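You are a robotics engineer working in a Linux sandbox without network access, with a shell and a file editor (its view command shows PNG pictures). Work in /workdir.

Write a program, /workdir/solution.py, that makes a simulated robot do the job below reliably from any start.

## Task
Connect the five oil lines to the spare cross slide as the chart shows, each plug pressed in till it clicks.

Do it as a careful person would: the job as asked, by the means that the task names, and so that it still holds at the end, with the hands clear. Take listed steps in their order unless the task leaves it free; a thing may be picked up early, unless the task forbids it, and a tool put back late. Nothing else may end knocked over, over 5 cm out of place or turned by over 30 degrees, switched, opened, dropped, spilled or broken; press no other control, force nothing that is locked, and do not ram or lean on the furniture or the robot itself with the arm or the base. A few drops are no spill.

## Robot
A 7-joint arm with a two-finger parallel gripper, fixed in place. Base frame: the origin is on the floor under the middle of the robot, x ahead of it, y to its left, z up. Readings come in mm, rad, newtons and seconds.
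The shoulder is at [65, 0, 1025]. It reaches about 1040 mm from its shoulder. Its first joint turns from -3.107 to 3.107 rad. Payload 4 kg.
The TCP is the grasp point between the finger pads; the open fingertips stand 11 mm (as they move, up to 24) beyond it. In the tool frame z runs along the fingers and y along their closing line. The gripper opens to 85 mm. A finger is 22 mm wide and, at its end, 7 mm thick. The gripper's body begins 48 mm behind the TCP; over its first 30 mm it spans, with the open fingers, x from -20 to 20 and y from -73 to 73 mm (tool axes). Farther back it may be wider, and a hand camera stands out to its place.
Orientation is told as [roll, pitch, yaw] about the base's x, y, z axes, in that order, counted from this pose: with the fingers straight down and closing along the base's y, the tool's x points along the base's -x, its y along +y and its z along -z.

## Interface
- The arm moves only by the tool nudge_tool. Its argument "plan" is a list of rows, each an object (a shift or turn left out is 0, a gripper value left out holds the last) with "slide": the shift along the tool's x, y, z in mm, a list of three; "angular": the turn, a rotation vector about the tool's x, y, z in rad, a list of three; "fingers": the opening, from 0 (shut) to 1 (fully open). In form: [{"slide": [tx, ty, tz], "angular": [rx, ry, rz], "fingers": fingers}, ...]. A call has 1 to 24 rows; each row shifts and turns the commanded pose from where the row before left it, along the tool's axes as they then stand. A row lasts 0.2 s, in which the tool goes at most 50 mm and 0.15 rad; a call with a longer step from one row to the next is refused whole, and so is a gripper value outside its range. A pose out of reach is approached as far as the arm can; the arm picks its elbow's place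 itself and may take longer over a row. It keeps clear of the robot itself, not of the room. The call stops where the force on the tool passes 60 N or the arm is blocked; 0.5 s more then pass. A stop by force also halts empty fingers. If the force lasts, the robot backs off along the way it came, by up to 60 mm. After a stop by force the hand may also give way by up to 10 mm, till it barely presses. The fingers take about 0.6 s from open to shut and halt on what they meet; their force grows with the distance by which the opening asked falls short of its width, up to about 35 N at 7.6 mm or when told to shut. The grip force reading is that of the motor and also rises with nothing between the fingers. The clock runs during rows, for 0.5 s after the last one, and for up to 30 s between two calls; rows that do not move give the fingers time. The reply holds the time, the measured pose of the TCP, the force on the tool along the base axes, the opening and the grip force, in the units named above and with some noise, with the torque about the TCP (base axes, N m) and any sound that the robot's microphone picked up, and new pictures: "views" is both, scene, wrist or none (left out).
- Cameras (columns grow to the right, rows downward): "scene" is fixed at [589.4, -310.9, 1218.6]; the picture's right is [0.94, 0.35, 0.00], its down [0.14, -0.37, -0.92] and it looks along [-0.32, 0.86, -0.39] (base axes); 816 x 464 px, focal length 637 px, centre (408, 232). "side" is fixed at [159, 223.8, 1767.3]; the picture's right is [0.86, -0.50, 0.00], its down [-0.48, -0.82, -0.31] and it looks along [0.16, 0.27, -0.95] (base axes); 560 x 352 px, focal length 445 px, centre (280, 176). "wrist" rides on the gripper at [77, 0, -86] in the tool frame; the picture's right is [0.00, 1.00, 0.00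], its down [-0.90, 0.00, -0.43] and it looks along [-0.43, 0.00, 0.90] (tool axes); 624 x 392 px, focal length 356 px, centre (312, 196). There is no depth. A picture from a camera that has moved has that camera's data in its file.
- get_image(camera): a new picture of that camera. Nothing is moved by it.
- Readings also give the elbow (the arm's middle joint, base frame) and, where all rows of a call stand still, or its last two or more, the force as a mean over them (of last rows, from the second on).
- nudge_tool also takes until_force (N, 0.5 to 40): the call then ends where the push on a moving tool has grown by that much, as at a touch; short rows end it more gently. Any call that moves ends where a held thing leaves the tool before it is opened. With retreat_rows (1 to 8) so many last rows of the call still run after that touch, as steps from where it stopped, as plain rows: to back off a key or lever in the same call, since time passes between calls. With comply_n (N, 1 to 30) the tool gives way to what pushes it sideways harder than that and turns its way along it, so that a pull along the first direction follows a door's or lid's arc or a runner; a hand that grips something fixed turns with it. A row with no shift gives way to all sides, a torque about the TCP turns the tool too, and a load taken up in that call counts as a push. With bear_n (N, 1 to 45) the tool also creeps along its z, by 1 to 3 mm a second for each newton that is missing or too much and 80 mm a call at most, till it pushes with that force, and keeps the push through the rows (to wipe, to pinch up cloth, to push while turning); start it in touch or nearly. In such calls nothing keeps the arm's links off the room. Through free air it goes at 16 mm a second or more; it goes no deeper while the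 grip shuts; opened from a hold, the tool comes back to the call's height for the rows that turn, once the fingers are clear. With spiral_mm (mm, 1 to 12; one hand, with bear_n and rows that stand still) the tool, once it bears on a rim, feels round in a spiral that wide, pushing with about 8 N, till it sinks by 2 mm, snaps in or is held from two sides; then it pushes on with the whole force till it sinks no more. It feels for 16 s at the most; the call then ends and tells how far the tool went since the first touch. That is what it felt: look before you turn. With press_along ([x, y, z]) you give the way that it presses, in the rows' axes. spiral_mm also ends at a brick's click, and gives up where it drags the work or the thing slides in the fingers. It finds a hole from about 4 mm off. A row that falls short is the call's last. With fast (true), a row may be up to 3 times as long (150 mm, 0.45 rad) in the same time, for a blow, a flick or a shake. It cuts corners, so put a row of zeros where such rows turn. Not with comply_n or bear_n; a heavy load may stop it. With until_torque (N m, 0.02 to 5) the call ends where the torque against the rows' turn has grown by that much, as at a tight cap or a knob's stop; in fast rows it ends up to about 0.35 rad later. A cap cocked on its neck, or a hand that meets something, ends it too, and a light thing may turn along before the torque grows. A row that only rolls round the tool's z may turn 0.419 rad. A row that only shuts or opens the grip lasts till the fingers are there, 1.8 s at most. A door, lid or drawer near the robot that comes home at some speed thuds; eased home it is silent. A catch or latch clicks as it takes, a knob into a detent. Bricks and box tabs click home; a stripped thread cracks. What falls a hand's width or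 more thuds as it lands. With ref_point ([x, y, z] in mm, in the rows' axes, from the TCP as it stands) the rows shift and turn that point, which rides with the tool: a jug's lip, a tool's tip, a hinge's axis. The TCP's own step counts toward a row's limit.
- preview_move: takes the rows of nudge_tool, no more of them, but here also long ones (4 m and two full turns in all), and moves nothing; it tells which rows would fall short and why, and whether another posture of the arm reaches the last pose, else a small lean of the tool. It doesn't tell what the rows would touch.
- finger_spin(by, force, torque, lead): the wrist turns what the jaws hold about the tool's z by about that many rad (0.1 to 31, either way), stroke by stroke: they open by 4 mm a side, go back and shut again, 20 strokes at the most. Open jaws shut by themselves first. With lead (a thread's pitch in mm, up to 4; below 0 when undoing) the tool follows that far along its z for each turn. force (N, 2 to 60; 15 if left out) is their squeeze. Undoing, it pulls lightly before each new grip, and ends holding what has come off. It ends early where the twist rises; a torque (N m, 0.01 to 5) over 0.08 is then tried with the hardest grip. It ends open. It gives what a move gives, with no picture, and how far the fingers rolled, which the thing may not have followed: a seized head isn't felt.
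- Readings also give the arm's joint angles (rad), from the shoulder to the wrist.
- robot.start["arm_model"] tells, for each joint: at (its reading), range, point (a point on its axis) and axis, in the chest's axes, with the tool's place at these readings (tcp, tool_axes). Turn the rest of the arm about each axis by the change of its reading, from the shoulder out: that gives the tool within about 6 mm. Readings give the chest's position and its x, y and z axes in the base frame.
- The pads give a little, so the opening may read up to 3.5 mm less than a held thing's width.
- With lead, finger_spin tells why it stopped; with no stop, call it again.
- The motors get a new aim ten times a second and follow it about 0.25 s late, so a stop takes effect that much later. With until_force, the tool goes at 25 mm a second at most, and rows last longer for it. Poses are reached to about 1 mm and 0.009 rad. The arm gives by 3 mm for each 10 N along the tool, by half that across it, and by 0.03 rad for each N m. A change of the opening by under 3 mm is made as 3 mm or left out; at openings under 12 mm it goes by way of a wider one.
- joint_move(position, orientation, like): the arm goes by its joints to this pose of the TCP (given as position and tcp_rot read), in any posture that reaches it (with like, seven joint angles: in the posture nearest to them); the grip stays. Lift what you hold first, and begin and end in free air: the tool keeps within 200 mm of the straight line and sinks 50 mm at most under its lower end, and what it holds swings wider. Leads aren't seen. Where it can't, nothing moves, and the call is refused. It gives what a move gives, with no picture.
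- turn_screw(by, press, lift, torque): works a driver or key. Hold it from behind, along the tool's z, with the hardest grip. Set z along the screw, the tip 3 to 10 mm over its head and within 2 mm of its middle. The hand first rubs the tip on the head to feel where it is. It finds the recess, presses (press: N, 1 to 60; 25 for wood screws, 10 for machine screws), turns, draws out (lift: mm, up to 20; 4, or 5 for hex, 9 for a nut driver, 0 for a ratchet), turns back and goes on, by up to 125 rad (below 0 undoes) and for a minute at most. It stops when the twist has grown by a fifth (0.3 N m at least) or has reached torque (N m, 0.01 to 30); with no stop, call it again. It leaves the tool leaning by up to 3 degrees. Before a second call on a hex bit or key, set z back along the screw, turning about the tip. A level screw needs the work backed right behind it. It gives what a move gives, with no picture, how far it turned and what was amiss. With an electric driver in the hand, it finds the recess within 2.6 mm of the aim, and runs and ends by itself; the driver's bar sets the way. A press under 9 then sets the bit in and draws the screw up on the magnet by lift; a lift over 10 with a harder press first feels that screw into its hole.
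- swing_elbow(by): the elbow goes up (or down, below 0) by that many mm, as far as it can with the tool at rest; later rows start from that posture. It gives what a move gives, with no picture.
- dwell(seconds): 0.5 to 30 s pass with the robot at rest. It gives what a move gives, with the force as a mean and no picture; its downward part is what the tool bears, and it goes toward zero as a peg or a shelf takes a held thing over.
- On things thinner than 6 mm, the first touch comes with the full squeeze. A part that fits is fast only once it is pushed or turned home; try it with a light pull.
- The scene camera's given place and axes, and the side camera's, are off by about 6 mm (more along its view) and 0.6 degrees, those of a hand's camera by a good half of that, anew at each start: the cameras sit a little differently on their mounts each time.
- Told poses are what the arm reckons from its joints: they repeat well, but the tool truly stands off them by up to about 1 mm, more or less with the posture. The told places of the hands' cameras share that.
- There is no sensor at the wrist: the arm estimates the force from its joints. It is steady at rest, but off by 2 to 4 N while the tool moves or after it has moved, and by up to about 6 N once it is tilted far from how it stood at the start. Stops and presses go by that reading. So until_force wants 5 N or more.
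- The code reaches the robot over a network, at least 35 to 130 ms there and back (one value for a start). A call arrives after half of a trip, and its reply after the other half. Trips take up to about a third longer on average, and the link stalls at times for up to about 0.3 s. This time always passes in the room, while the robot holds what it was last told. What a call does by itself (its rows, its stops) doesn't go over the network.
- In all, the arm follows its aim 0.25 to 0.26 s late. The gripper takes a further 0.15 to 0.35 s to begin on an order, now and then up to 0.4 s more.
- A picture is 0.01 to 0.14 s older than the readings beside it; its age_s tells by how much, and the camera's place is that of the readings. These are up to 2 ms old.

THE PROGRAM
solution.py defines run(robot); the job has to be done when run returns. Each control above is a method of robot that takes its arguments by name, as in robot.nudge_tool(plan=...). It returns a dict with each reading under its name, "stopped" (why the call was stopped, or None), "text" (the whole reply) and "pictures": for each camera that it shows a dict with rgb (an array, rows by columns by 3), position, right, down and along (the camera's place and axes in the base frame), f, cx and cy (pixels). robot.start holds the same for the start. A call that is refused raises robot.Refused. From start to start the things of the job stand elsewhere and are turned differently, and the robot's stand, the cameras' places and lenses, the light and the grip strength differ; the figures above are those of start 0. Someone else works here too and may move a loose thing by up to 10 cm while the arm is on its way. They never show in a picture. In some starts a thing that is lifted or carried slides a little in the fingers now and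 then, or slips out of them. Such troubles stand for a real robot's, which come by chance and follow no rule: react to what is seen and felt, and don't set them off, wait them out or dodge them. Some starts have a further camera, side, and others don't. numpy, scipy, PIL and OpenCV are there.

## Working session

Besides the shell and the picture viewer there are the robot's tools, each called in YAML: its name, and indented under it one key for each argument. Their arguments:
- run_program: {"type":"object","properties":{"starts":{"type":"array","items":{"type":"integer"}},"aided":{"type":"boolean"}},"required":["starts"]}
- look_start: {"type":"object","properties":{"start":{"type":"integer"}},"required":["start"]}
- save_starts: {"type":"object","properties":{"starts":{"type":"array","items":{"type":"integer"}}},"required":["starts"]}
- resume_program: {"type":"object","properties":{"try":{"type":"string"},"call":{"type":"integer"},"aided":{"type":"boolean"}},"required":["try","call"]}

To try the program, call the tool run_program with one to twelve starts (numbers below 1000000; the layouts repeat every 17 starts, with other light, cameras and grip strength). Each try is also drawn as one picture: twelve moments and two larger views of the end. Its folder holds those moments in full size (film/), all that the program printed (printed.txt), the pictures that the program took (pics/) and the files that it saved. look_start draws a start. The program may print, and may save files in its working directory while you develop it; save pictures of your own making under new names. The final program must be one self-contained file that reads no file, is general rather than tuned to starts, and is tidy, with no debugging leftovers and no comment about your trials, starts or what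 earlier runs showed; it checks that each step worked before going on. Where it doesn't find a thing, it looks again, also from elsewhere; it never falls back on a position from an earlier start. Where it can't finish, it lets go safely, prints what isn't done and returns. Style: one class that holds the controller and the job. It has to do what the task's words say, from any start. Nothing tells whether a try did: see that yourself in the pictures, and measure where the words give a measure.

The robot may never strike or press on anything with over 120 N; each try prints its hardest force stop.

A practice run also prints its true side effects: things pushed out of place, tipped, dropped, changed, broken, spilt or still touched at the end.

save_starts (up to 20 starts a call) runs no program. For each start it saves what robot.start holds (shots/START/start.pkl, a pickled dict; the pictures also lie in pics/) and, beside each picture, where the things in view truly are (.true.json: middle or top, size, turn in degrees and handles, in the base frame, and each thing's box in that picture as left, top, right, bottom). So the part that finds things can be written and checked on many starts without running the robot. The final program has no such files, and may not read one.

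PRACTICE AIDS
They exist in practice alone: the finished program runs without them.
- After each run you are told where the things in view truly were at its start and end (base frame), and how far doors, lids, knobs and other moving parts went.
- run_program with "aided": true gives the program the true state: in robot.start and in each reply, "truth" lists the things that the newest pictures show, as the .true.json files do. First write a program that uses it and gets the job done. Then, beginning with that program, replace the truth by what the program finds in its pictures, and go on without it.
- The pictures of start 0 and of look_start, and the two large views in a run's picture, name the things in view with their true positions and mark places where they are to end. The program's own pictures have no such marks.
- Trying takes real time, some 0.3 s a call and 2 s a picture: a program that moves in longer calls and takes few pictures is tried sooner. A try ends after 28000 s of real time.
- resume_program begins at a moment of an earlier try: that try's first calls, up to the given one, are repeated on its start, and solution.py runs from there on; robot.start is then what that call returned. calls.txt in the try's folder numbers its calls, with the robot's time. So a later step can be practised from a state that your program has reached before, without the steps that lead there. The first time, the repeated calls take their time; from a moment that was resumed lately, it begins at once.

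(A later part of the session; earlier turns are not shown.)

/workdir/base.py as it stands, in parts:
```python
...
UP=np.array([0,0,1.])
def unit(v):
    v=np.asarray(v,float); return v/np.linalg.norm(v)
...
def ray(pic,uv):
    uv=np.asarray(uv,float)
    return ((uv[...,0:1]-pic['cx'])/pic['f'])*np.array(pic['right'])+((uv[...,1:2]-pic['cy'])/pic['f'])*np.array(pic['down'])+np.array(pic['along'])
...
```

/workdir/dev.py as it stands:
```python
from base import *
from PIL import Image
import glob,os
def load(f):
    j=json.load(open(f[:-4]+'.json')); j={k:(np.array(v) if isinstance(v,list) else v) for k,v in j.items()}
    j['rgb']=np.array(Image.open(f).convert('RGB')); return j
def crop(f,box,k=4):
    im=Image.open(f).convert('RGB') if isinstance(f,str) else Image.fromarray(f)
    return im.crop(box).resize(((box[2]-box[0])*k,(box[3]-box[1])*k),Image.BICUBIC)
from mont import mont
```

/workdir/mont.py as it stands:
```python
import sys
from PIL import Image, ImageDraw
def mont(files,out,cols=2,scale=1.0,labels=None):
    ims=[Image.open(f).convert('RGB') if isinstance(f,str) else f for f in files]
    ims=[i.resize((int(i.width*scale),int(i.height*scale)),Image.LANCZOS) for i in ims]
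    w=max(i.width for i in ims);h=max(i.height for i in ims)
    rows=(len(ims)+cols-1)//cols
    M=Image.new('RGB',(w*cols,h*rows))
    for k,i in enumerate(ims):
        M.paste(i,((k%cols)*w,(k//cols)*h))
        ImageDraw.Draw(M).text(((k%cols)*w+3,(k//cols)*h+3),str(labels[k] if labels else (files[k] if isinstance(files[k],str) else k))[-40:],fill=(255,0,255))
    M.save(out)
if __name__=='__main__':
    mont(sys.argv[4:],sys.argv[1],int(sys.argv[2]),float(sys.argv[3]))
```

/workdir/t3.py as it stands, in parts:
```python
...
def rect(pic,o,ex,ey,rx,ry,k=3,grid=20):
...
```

View /workdir/tmp/m1.png

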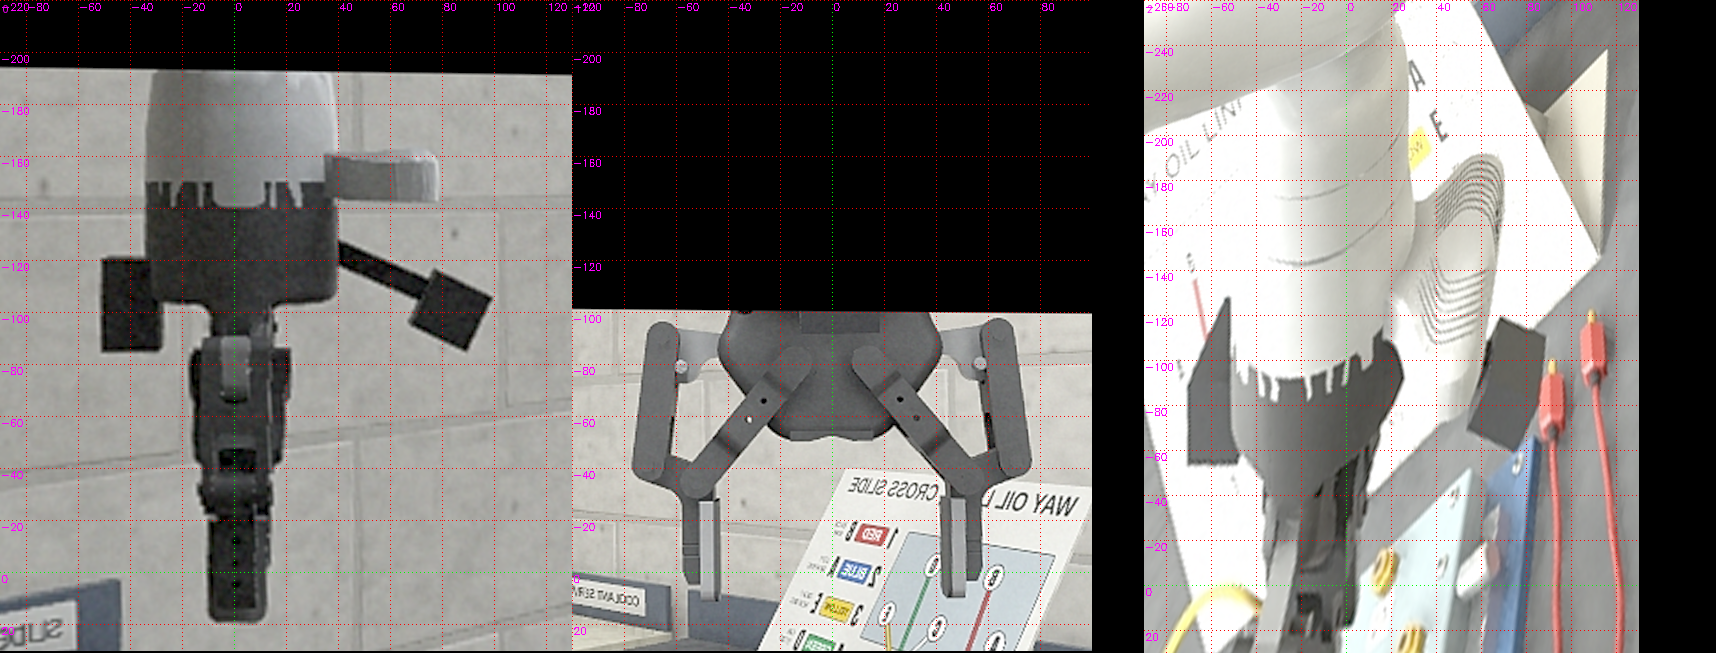

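```bash
cd /workdir
cat > t4.py <<'E'
from t3 import *
O=np.array([363.0,462.7,0]); u=unit([0.7088,-0.7054,0]); v=np.cross(UP,u)
x=np.array([-.67,2.43,-1.33,.0027,.0074,-.0028])
def corr(pic):
    Rc=np.column_stack([pic['right'],pic['down'],pic['along']]); R=Rc@Rot.from_rotvec(x[3:6]).as_matrix()
    return dict(pic,position=pic['position']+Rc@x[:3],right=R[:,0],down=R[:,1],along=R[:,2])
p=corr(load(sorted(glob.glob('runs/012_start0/pics/*wrist.png'))[-1]))
q=corr(load('runs/002_start0/pics/003_wrist.png'))
mont([rect(p,O+750*UP,u,-v,(-140,150),(-170,60),2.7),rect(p,O+778*UP,u,-v,(-140,150),(-170,60),2.7)],'tmp/m1.png',2)
def tri(obs):
    A=np.zeros((3,3));b=np.zeros(3)
    for pic,uv in obs:
        d=unit(ray(pic,np.array(uv)/1.3)); M=np.eye(3)-np.outer(d,d); A+=M; b+=M@pic['position']
    P=np.linalg.solve(A,b)-O; return np.round([P@u,P@v,P[2]],1)
a,b,c=[corr(load(f'runs/002_start0/pics/00{n}_wrist.png')) for n in (1,3,6)]
print('manifold corners',tri([(a,(164,229)),(b,(144,54)),(c,(178,41))]),tri([(a,(172,296)),(b,(175,153)),(c,(182,143))]),tri([(a,(477,196)),(b,(653,66)),(c,(612,63))]))
print('plate corners',tri([(a,(542,182)),(b,(740,33)),(c,(668,73))]),tri([(a,(115,228)),(b,(52,16)),(c,(91,43))]))
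print('label C',tri([(a,(335,357)),(b,(398,248)),(c,(403,255))]),'knob',tri([(b,(139,289)),(c,(85,335))]),'pipe',tri([(a,(524,227)),(b,(692,106)),(c,(650,120))]))
E
python3 t4.py
```

```text
manifold corners [ 93.7 -28.3 778.6] [ 94.8  12.7 776.9] [-96.7 -28.3 778.1]
plate corners [-144.9  -34.   748.1] [142.2 -34.  749.1]
label C [ -1.1  60.4 779. ] knob [141.9  99.  769.8] pipe [-127.7   -6.8  762.2]
```

View /workdir/tmp/m1.png

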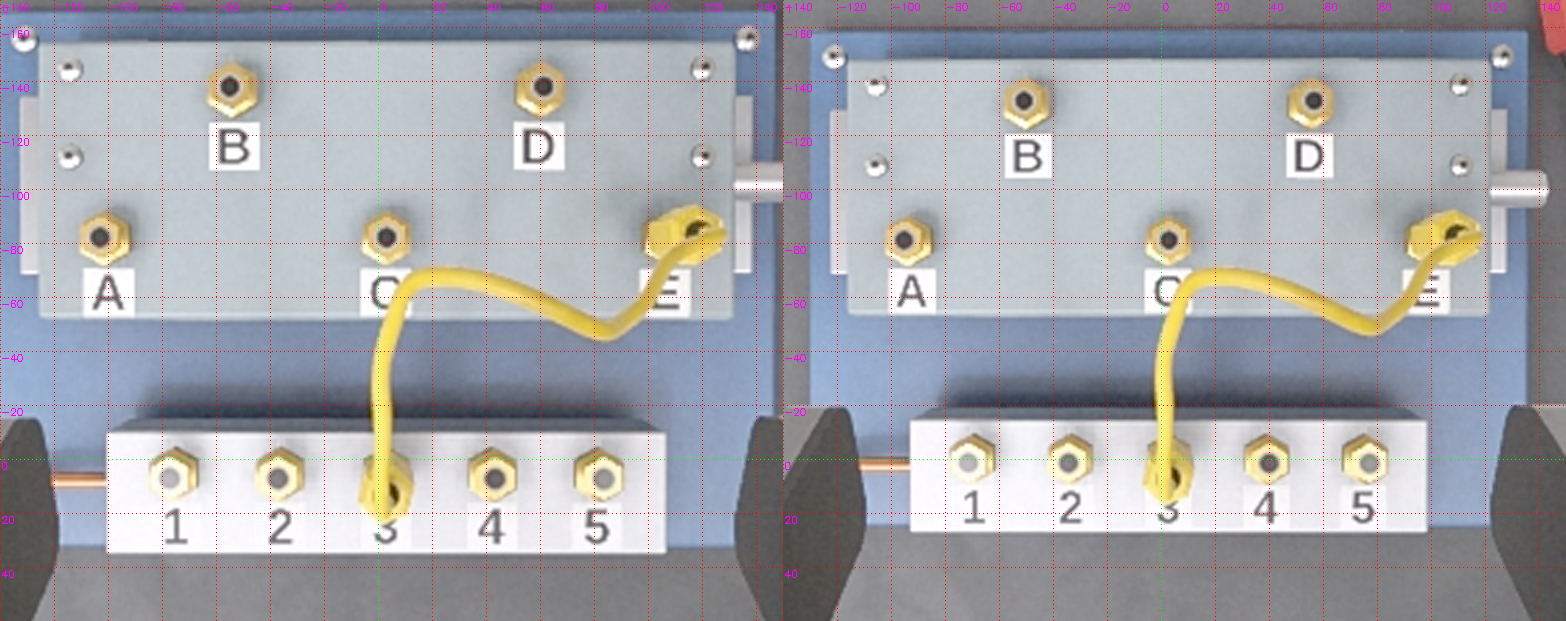

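```bash
cd /workdir
python3 - <<'E'
from dev import *
fs=['runs/004_start0/pics/007_wrist.png','runs/004_start0/pics/011_wrist.png','runs/004_start0/pics/012_wrist.png']+sorted(glob.glob('runs/012_start0/pics/*wrist.png'))[1:3]
mont([crop(f,(270,185,355,355),4) for f in fs],'tmp/m1.png',5)
E
```

```text
(no output)
```

View /workdir/tmp/m1.png

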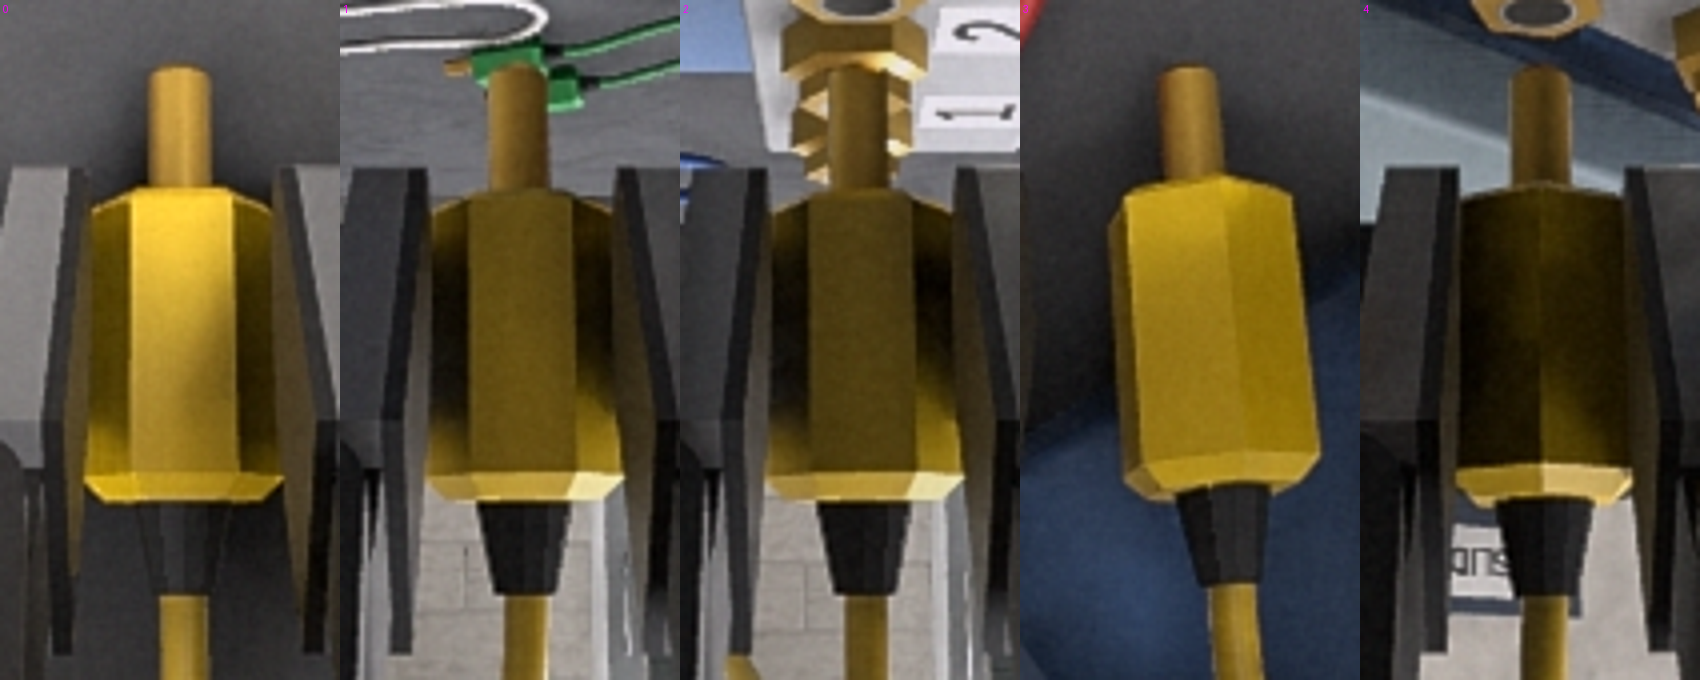

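```bash
cd /workdir && ls && cat base.py && cat hack.py
```

```text
base.py
dev.py
e1.py
e2.py
e3.py
e4.py
e5.py
hack.py
last.sh
mont.py
pics
plates.pkl
runs
shots
show.py
solution.py
start0
t1.py
t2.py
t3.py
t4.py
tmp
import numpy as np, cv2, json, pickle
from scipy.spatial.transform import Rotation as Rot
R0=np.diag([-1.,1.,-1.])
UP=np.array([0,0,1.])
def unit(v):
    v=np.asarray(v,float); return v/np.linalg.norm(v)
def rot_of(rpy): return Rot.from_euler('xyz',rpy).as_matrix()@R0
def rpy_of(R): return Rot.from_matrix(R@R0).as_euler('xyz')
def frame(z,y):
    z=unit(z); y=unit(np.asarray(y,float)-np.dot(y,z)*z); return np.column_stack([np.cross(y,z),y,z])
def hdir(a): return np.array([np.cos(a),np.sin(a),0.])
def ray(pic,uv):
    uv=np.asarray(uv,float)
    return ((uv[...,0:1]-pic['cx'])/pic['f'])*np.array(pic['right'])+((uv[...,1:2]-pic['cy'])/pic['f'])*np.array(pic['down'])+np.array(pic['along'])
def on_plane(pic,uv,z):
    r=ray(pic,uv); p=np.array(pic['position']); return p+r*((z-p[2])/r[...,2:3])
def project(pic,P):
    d=np.asarray(P,float)-np.array(pic['position']); z=d@np.array(pic['along'])
    return np.stack([pic['cx']+pic['f']*(d@np.array(pic['right']))/z,pic['cy']+pic['f']*(d@np.array(pic['down']))/z],-1)
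QUIET=False
class Arm:
    def __init__(s,robot):
        s.robot=robot; s.n=0; s.take(robot.start); s.sync()
    def sync(s): s.cp=s.p.copy(); s.cR=s.R.copy()
    def jm(s,p,R,like=None):
        k={'like':list(like)} if like is not None else {}
        s.take(s.robot.joint_move(position=list(map(float,p)),orientation=rpy_of(R).tolist(),**k)); s.cp=np.array(p,float); s.cR=R.copy()
    def take(s,r):
        s.r=r; s.p=np.array(r['position'],float); s.R=rot_of(r['tcp_rot']); return r
    def rows(s,poses,step=45,turn=0.14,fingers=None):
        p,R=s.cp,s.cR; out=[]
        for q,Q in poses:
            q=np.asarray(q,float)
            rv=Rot.from_matrix(R.T@Q).as_rotvec()
            n=max(1,int(np.ceil(max(np.linalg.norm(q-p)/step,np.linalg.norm(rv)/turn))))
            for i in range(n):
                Ri=R@Rot.from_rotvec(rv*i/n).as_matrix()
                row={'slide':(Ri.T@(q-p)/n).tolist(),'angular':(rv/n).tolist()}
                if fingers is not None: row['fingers']=fingers
                out.append(row)
            p,R=q,Q
        return out
    def go(s,poses,step=45,turn=0.14,fingers=None,views=None,**kw):
        rows=s.rows(poses,step,turn,fingers)
        while rows:
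            part,rows=rows[:24],rows[24:]
            k=dict(kw)
            if views and not rows: k['views']=views
            s.take(s.robot.nudge_tool(plan=part,**k))
            if s.r.get('heard'): print('HEARD',s.r['heard'])
            if s.r['stopped']: print('STOP',s.r['stopped'][:60]); break
        q,Q=poses[-1]
        s.cp=np.array(q,float); s.cR=Q.copy()
        if s.r['stopped']: s.sync()
        if not QUIET: print('go',np.round(q,1),'err',np.round(s.p-q,1),np.round(Rot.from_matrix(Q.T@s.R).as_rotvec(),3),'F',s.r['contact_force'],'open',s.r['opening'],s.r['grip_force'],'t',s.r['clock'],'q',np.round(s.r['joint angles'],1))
        if np.linalg.norm(s.p-q)>12+0.8*np.linalg.norm(s.r["contact_force"]) and not s.r['stopped']: raise RuntimeError(s.r['text'][-500:])
        return s.r
    def grip(s,f,n=1,**kw):
        s.take(s.robot.nudge_tool(plan=[{'fingers':f}]*n,**kw)); print('grip',f,s.r['opening'],s.r['grip_force'],s.r['contact_force'],s.r['clock']); return s.r
    def pic(s,cam='wrist'):
        return s.robot.get_image(camera=cam)

def tool_for(s,y,al):
    s=unit(s); y=unit(y-np.dot(y,s)*s); w=np.cross(y,s)
    return frame(s*np.cos(al)-w*np.sin(al),y)
def plugs(r,name):
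    print('   ',name,[(t['centre'],t['yaw'],t['tilt']) for t in r.get('truth',[]) if t['name']==name+' plug'])
HUE={'red':0,'yellow':50,'green':135,'blue':218}
def lying(pic,colour,c,z=748,half=70):
    g=np.mgrid[-half:half:0.5,-half:half:0.5]; P=np.stack([c[0]+g[0],c[1]+g[1],0*g[0]+z+2],-1)
    uv=(project(pic,P)-.5).astype(np.float32); im=cv2.remap(pic['rgb'],uv[...,0],uv[...,1],cv2.INTER_LINEAR)
    h=cv2.cvtColor(im.astype(np.float32)/255,cv2.COLOR_RGB2HSV)
    if colour=='white': m=(h[...,2]>0.6)&(h[...,1]<0.2)
    else: m=(abs((h[...,0]-HUE[colour]+180)%360-180)<(8 if colour=='yellow' else 25))&(h[...,1]>(0.68 if colour=='blue' else 0.5))
    m=m.astype(np.uint8); b=cv2.morphologyEx(m,cv2.MORPH_OPEN,cv2.getStructuringElement(2,(21,21)))
    n,lab,st,cc=cv2.connectedComponentsWithStats(b); k=1+np.argmin(np.hypot(*(cc[1:]-2*half).T))
    Q=P[lab==k][:,:2]; c=Q.mean(0); s=np.linalg.svd(Q-c,full_matrices=False)[2][0]
    d=P[(m>0)&(b==0)][:,:2]-c; a=d@s; l=abs(d@[-s[1],s[0]])
    if ((a>27)&(a<40)&(l<8)).sum()>((a<-27)&(a>-40)&(l<8)).sum(): s=-s
    return np.array([*c,z]),np.array([*s,0])
PORTS={'1':(-72,0),'2':(-36,0),'3':(0,0),'4':(36,0),'5':(72,0),'A':(-95,80),'B':(-52,130),'C':(0,80),'D':(52,130),'E':(95,80)}
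CT=np.column_stack([[0,1,0],[-0.902,0,-0.4318],[-0.4318,0,0.902]])
def campose(target,look,y,dist):
    look=unit(look); y=unit(y-np.dot(y,look)*look); R=np.column_stack([y,np.cross(look,y),look])@CT.T
    return target-dist*look-R@np.array([77,0,-86.]),R
def tool_at(az,pitch,al):
    # stem heading az, pitch below horizontal
    s=hdir(az)*np.cos(pitch)-UP*np.sin(pitch); return tool_for(s,np.cross(hdir(az),UP),al)
def hold(al): return np.array([-11,0,24.3])+6.5*np.array([np.cos(al),0,-np.sin(al)])
def pick(A,P,az,al):
    R=tool_at(az,0,al); T=P-R@hold(al)
    A.go([(T+[0,0,70],R)],fingers=0.38); A.go([(T+[0,0,6],R)],step=20); A.go([(T,R)],step=3,until_force=8); A.grip(0)
    A.go([(T+[0,0,30],R)],step=15)
def carry(A,way,al):
    # way: list of (P,az,pitch); interpolated
    poses=[]
    for (P,a,b),(Q,c,d) in zip(way,way[1:]):
        n=int(np.ceil(max(np.linalg.norm(Q-P)/22,abs(c-a)/.09,abs(d-b)/.09,1)))
        for t in np.arange(1,n+1)/n:
            R=tool_at(a+(c-a)*t,b+(d-b)*t,al); poses.append((P+(Q-P)*t-R@hold(al),R))
    return not A.go(poses)['stopped']
def insert(A,S,al):
    R=A.cR; T=S+27*UP-R@hold(al); w=unit(R[:,2]*[1,1,0]); y=R[:,1]
    for dw,dy in [(0,0),(-1.2,0),(1.2,0),(0,1.2),(0,-1.2),(-1.2,1.2),(-1.2,-1.2),(1.2,1.2),(1.2,-1.2),(-2.4,0),(2.4,0),(0,2.4),(0,-2.4)]:
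        q=T+dw*w+dy*y; A.go([(q+3*UP,R)],step=5); A.go([(q-7*UP,R)],step=2); e=A.p-T
        print('  tap',dw,dy,'->',round(e@w,1),round(e@y,1),round(e[2],1),A.r['contact_force'][2])
        if e[2]<-1.5 and A.r["contact_force"][2]<9: break
    else: raise RuntimeError('no hole')
    q=np.array([A.p[0],A.p[1],q[2]-7])
    for k in range(12):
        q=q-3*UP; A.go([(q,R)],step=1.5)
        if A.r.get('heard'): break
    print('  in',(A.p-T).round(1),A.r['contact_force'])
    A.go([(A.p+0,R)],step=5); A.grip(0.33); A.go([(A.p-60*R[:,2],R)],step=20)
def truth(A,colour): return [np.array(t['centre']) for t in A.r['truth'] if t['name']==colour+' plug']

def second(A,colour,c):
    u=hdir(np.radians(-45))
    A.go([(A.p+60*UP,A.cR)]); A.go([campose(c,-UP,u,260)],views='wrist',fingers=1); plugs(A.r,colour)
    c=min(truth(A,colour),key=lambda p:np.linalg.norm(p-c)); P,s=lying(A.r['pictures']['wrist'],colour,c,c[2]); az=np.arctan2(s[1],s[0]); print(P.round(1),np.degrees(az).round(1))
    return c-2.5*s,az
```

```bash
cd /workdir && cat t1.py && cat t2.py && cat t3.py && cat dev.py mont.py show.py last.sh && cat e5.py
```

```text
from dev import *
from scipy.optimize import least_squares
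fs=[f'runs/002_start0/pics/{n:03d}_wrist.png' for n in (1,3,5,6)]
pics=[load(f) for f in fs]
names='12345ABCDE'
m={0:dict(zip('12345ABCD',[(442,246),(381,253),(320,259),(259,266),(199,273),(495,376),(431,464),(336,392),(261,480)])),
1:dict(zip('12345ABCDE',[(582,143),(491,142),(400,141),(308,139),(216,138),(582,290),(486,352),(398,289),(305,350),(206,286)])),
2:dict(zip('12345BCDE',[(557,115),(464,120),(383,124),(313,128),(251,131),(500,412),(394,298),(312,372),(235,282)])),
3:dict(zip('12345ABCDE',[(571,120),(490,117),(408,113),(321,110),(231,107),(606,298),(512,403),(404,299),(287,407),(180,301)]))}
obs=[]
for i,d in m.items():
    g=pics[i]['rgb'].astype(float)
    for n,uv in d.items():
        u,v=np.array(uv)/1.3
        for it in range(3):
            yy,xx=np.mgrid[int(v)-7:int(v)+9,int(u)-7:int(u)+9]
            w=np.clip(70-g[yy,xx].max(-1),0,30)*(np.hypot(xx-u,yy-v)<6.5)
            if w.sum()==0: break
            u,v=(w*xx).sum()/w.sum(),(w*yy).sum()/w.sum()
        if w.sum()>0: obs.append((i,names.index(n),u+.5,v+.5))
def corr(pic,x):
    Rc=np.column_stack([pic['right'],pic['down'],pic['along']]); R=Rc@Rot.from_rotvec(x[3:6]).as_matrix()
    return dict(pic,position=pic['position']+Rc@x[:3],right=R[:,0],down=R[:,1],along=R[:,2],f=pic['f']*(1+x[6]))
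def res(x):
    P=x[7:].reshape(-1,3); cp=[corr(p,x) for p in pics]
    return np.r_[np.concatenate([project(cp[i],P[k])-[u,v] for i,k,u,v in obs])/0.3,x[:3]/3,x[3:6]/0.006,x[6]/0.001]
x0=np.r_[np.zeros(7),np.tile([410,510,790.],10)]
s=least_squares(res,x0); print(s.x[:7].round(4),np.sqrt(np.mean(s.fun[:-7]**2))*.3)
P=s.x[7:].reshape(-1,3); u=unit((P[4]-P[0])*[1,1,0]); v=np.cross(UP,u)
print(P[2],u)
for n,p in zip(names,P): print(n,np.round([(p-P[2])@u,(p-P[2])@v,p[2]],2))
mont([crop(fs[1],(130,60,330,260)),crop('runs/002_start0/pics/009_wrist.png',(170,90,370,290))],'tmp/m1.png',2)
from dev import *
PORTS={'1':(-72,0),'2':(-36,0),'3':(0,0),'4':(36,0),'5':(72,0),'A':(-95,80),'B':(-52,130),'C':(0,80),'D':(52,130),'E':(95,80)}
PAT=np.array(list(PORTS.values()),float)
def balanced(rgb):
    im=rgb.astype(np.float32); s=im[::4,::4].reshape(-1,3); mx=s.max(1); mn=s.min(1)
    k=(mx>35)&(mx<235)&(mx-mn<0.3*mx)
    g=np.median(s[k]/s[k].mean(1,keepdims=True),0)
    return im/g
def find_plate(pic):
    hsv=cv2.cvtColor(cv2.GaussianBlur(balanced(pic['rgb']),(0,0),0.8)/255,cv2.COLOR_RGB2HSV)
    m=((hsv[...,0]>25)&(hsv[...,0]<55)&(hsv[...,1]>0.35)&(hsv[...,2]>0.15)).astype(np.uint8)
    n,lab,st,c=cv2.connectedComponentsWithStats(m)
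    c=c[1:]+.5; st=st[1:]; r=ray(pic,c); P=on_plane(pic,c,785); d=(P-pic['position'])@pic['along']
    size=np.maximum(st[:,2],st[:,3])*d/pic['f']; area=st[:,4]*(d/pic['f'])**2
    k=(d>50)&(np.hypot(P[:,0],P[:,1])<1200)&(size>7)&(size<36)&(area>40)
    P=P[k,:2]; Z=P[:,0]+1j*P[:,1]; M=PAT[:,0]+1j*PAT[:,1]; best=(0,None,None)
    for i in range(len(Z)):
      for j in range(len(Z)):
        if i==j: continue
        for a in range(10):
          for b in range(a):
            s=(Z[j]-Z[i])/(M[b]-M[a])
            if abs(abs(s)-1)>0.12 or abs(M[b]-M[a])<70: continue
            Q=Z[i]+s*(M-M[a]); e=np.abs(Q[:,None]-Z[None]).min(1); sc=np.clip(1-(e/12)**2,0,1).sum()
            if sc>best[0]: best=(sc,Z[i]-s*M[a],s)
    return best
if __name__=='__main__':
  out={}
  for s in range(17):
    d=pickle.load(open(f'shots/{s}/start.pkl','rb')); L=[]
    for c,p in d['pictures'].items():
        sc,o,k=find_plate(p)
        if sc>4.5: L.append((sc,c,o,k))
    L.sort(key=lambda t:-t[0]); 
    sc,c,o,k=L[0]; out[s]=(o.real,o.imag,np.angle(k))
    print(s,f'r={abs(o-60):.0f} az={np.degrees(np.angle(o-60)):.0f} vaz={np.degrees(np.angle(k))+90:.0f}',[f'{c} {sc:.1f} {o.real:.0f},{o.imag:.0f}' for sc,c,o,k in L])
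  pickle.dump(out,open('plates.pkl','wb'))
from dev import *
def rect(pic,o,ex,ey,rx,ry,k=3,grid=20):
    X,Y=np.meshgrid(np.arange(rx[0],rx[1],1/k),np.arange(ry[0],ry[1],1/k))
    uv=(project(pic,o+X[...,None]*ex+Y[...,None]*ey)-.5).astype(np.float32)
    im=cv2.remap(pic['rgb'],uv[...,0],uv[...,1],cv2.INTER_CUBIC); im=(255*(im/255.)**0.6).astype(np.uint8)
    for x in range(-(-rx[0]//grid)*grid,rx[1],grid):
        c=int((x-rx[0])*k); im[::4,c]=(255,0,0) if x else (0,255,0); cv2.putText(im,str(x),(c+1,10),0,.33,(255,0,255))
    for y in range(-(-ry[0]//grid)*grid,ry[1],grid):
        c=int((y-ry[0])*k); im[c,::4]=(255,0,0) if y else (0,255,0); cv2.putText(im,str(y),(1,c+10),0,.33,(255,0,255))
    return Image.fromarray(im)
if __name__=='__main__':
    ims=[]
    d=pickle.load(open('shots/6/start.pkl','rb')); R=rot_of(d['tcp_rot']); p=np.array(d['position'])
    ims.append(rect(d['pictures']['scene'],p,R[:,0],R[:,2],(-90,130),(-220,30),2.6))
    d=pickle.load(open('shots/2/start.pkl','rb')); R=rot_of(d['tcp_rot']); p=np.array(d['position'])
    ims.append(rect(d['pictures']['scene'],p,R[:,1],R[:,2],(-100,100),(-220,30),2.6))
    R=tool_for(-UP,hdir(np.radians(-135)),np.radians(45)); p=np.array([502.5,284.4,926.5])
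    pic=load('runs/004_start0/pics/010_scene.png') if os.path.exists('runs/004_start0/pics/010_scene.png') else None
    ims.append(rect(pic,p,R[:,0],R[:,2],(-90,130),(-260,30),2.25))
    mont(ims,'tmp/m1.png',3)
from base import *
from PIL import Image
import glob,os
def load(f):
    j=json.load(open(f[:-4]+'.json')); j={k:(np.array(v) if isinstance(v,list) else v) for k,v in j.items()}
    j['rgb']=np.array(Image.open(f).convert('RGB')); return j
def crop(f,box,k=4):
    im=Image.open(f).convert('RGB') if isinstance(f,str) else Image.fromarray(f)
    return im.crop(box).resize(((box[2]-box[0])*k,(box[3]-box[1])*k),Image.BICUBIC)
from mont import mont
import sys
from PIL import Image, ImageDraw
def mont(files,out,cols=2,scale=1.0,labels=None):
    ims=[Image.open(f).convert('RGB') if isinstance(f,str) else f for f in files]
    ims=[i.resize((int(i.width*scale),int(i.height*scale)),Image.LANCZOS) for i in ims]
    w=max(i.width for i in ims);h=max(i.height for i in ims)
    rows=(len(ims)+cols-1)//cols
    M=Image.new('RGB',(w*cols,h*rows))
    for k,i in enumerate(ims):
        M.paste(i,((k%cols)*w,(k//cols)*h))
        ImageDraw.Draw(M).text(((k%cols)*w+3,(k//cols)*h+3),str(labels[k] if labels else (files[k] if isinstance(files[k],str) else k))[-40:],fill=(255,0,255))
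    M.save(out)
if __name__=='__main__':
    mont(sys.argv[4:],sys.argv[1],int(sys.argv[2]),float(sys.argv[3]))
from dev import *
import sys
d=sorted(glob.glob('runs/*'))[-1] if len(sys.argv)<2 or sys.argv[1]=='-' else glob.glob(f'runs/{int(sys.argv[1]):03d}_*')[0]
w=sorted(glob.glob(d+'/pics/*wrist.png')); s=sorted(glob.glob(d+'/pics/*scene.png')); ims=[]
for a in sys.argv[2:]:
    if a[0]=='s': ims.append(crop(s[int(a[1:])],(330,150,690,420),2).resize((520,390),Image.LANCZOS))
    if a[0]=='w': ims.append(Image.open(w[int(a[1:])]).resize((520,327),Image.LANCZOS))
mont(ims,'tmp/m1.png',3,1,sys.argv[2:])
#!/bin/bash
ls -d runs/* | tail -${1:-1}
QUIET=True
def run(robot):
    A=Arm(robot); D=np.radians
    O=np.array([363.2,462.5,789]); u=unit([0.7088,-0.7054,0]); v=np.cross(UP,u)
    port=lambda n:O+PORTS[n][0]*u+PORTS[n][1]*v
    al=D(40); az=D(-76); pt=D(33); R=tool_at(az,pt,al); s=hdir(az)*np.cos(pt)-UP*np.sin(pt); P=np.array([494,379,755.])-2.5*s
    T=P-R@hold(al)
    A.go([(T+90*UP,R)],fingers=0.38); A.go([(T+6*UP,R)],step=20); A.go([(T,R)],step=3,until_force=8,views='wrist'); A.grip(0)
    A.go([(T+30*UP,R)],step=15)
    carry(A,[(P+30*UP,az,pt),(port('5')+60*UP+10*u,D(-85),D(70)),(port('3')+50*UP,D(-90),D(90)),(port('3')+35*UP,D(-90),D(90))],al)
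    A.pic('scene'); A.pic()
    insert(A,port('3'),al)
    A.pic('scene')
    A.go([(A.p+100*UP,A.cR)]); A.go([campose(port('C')-10*v,-UP,u,330)],views='both',fingers=1); plugs(A.r,'yellow')
    print([t for t in A.r['truth'] if t['name']=='yellow oil line'])
```

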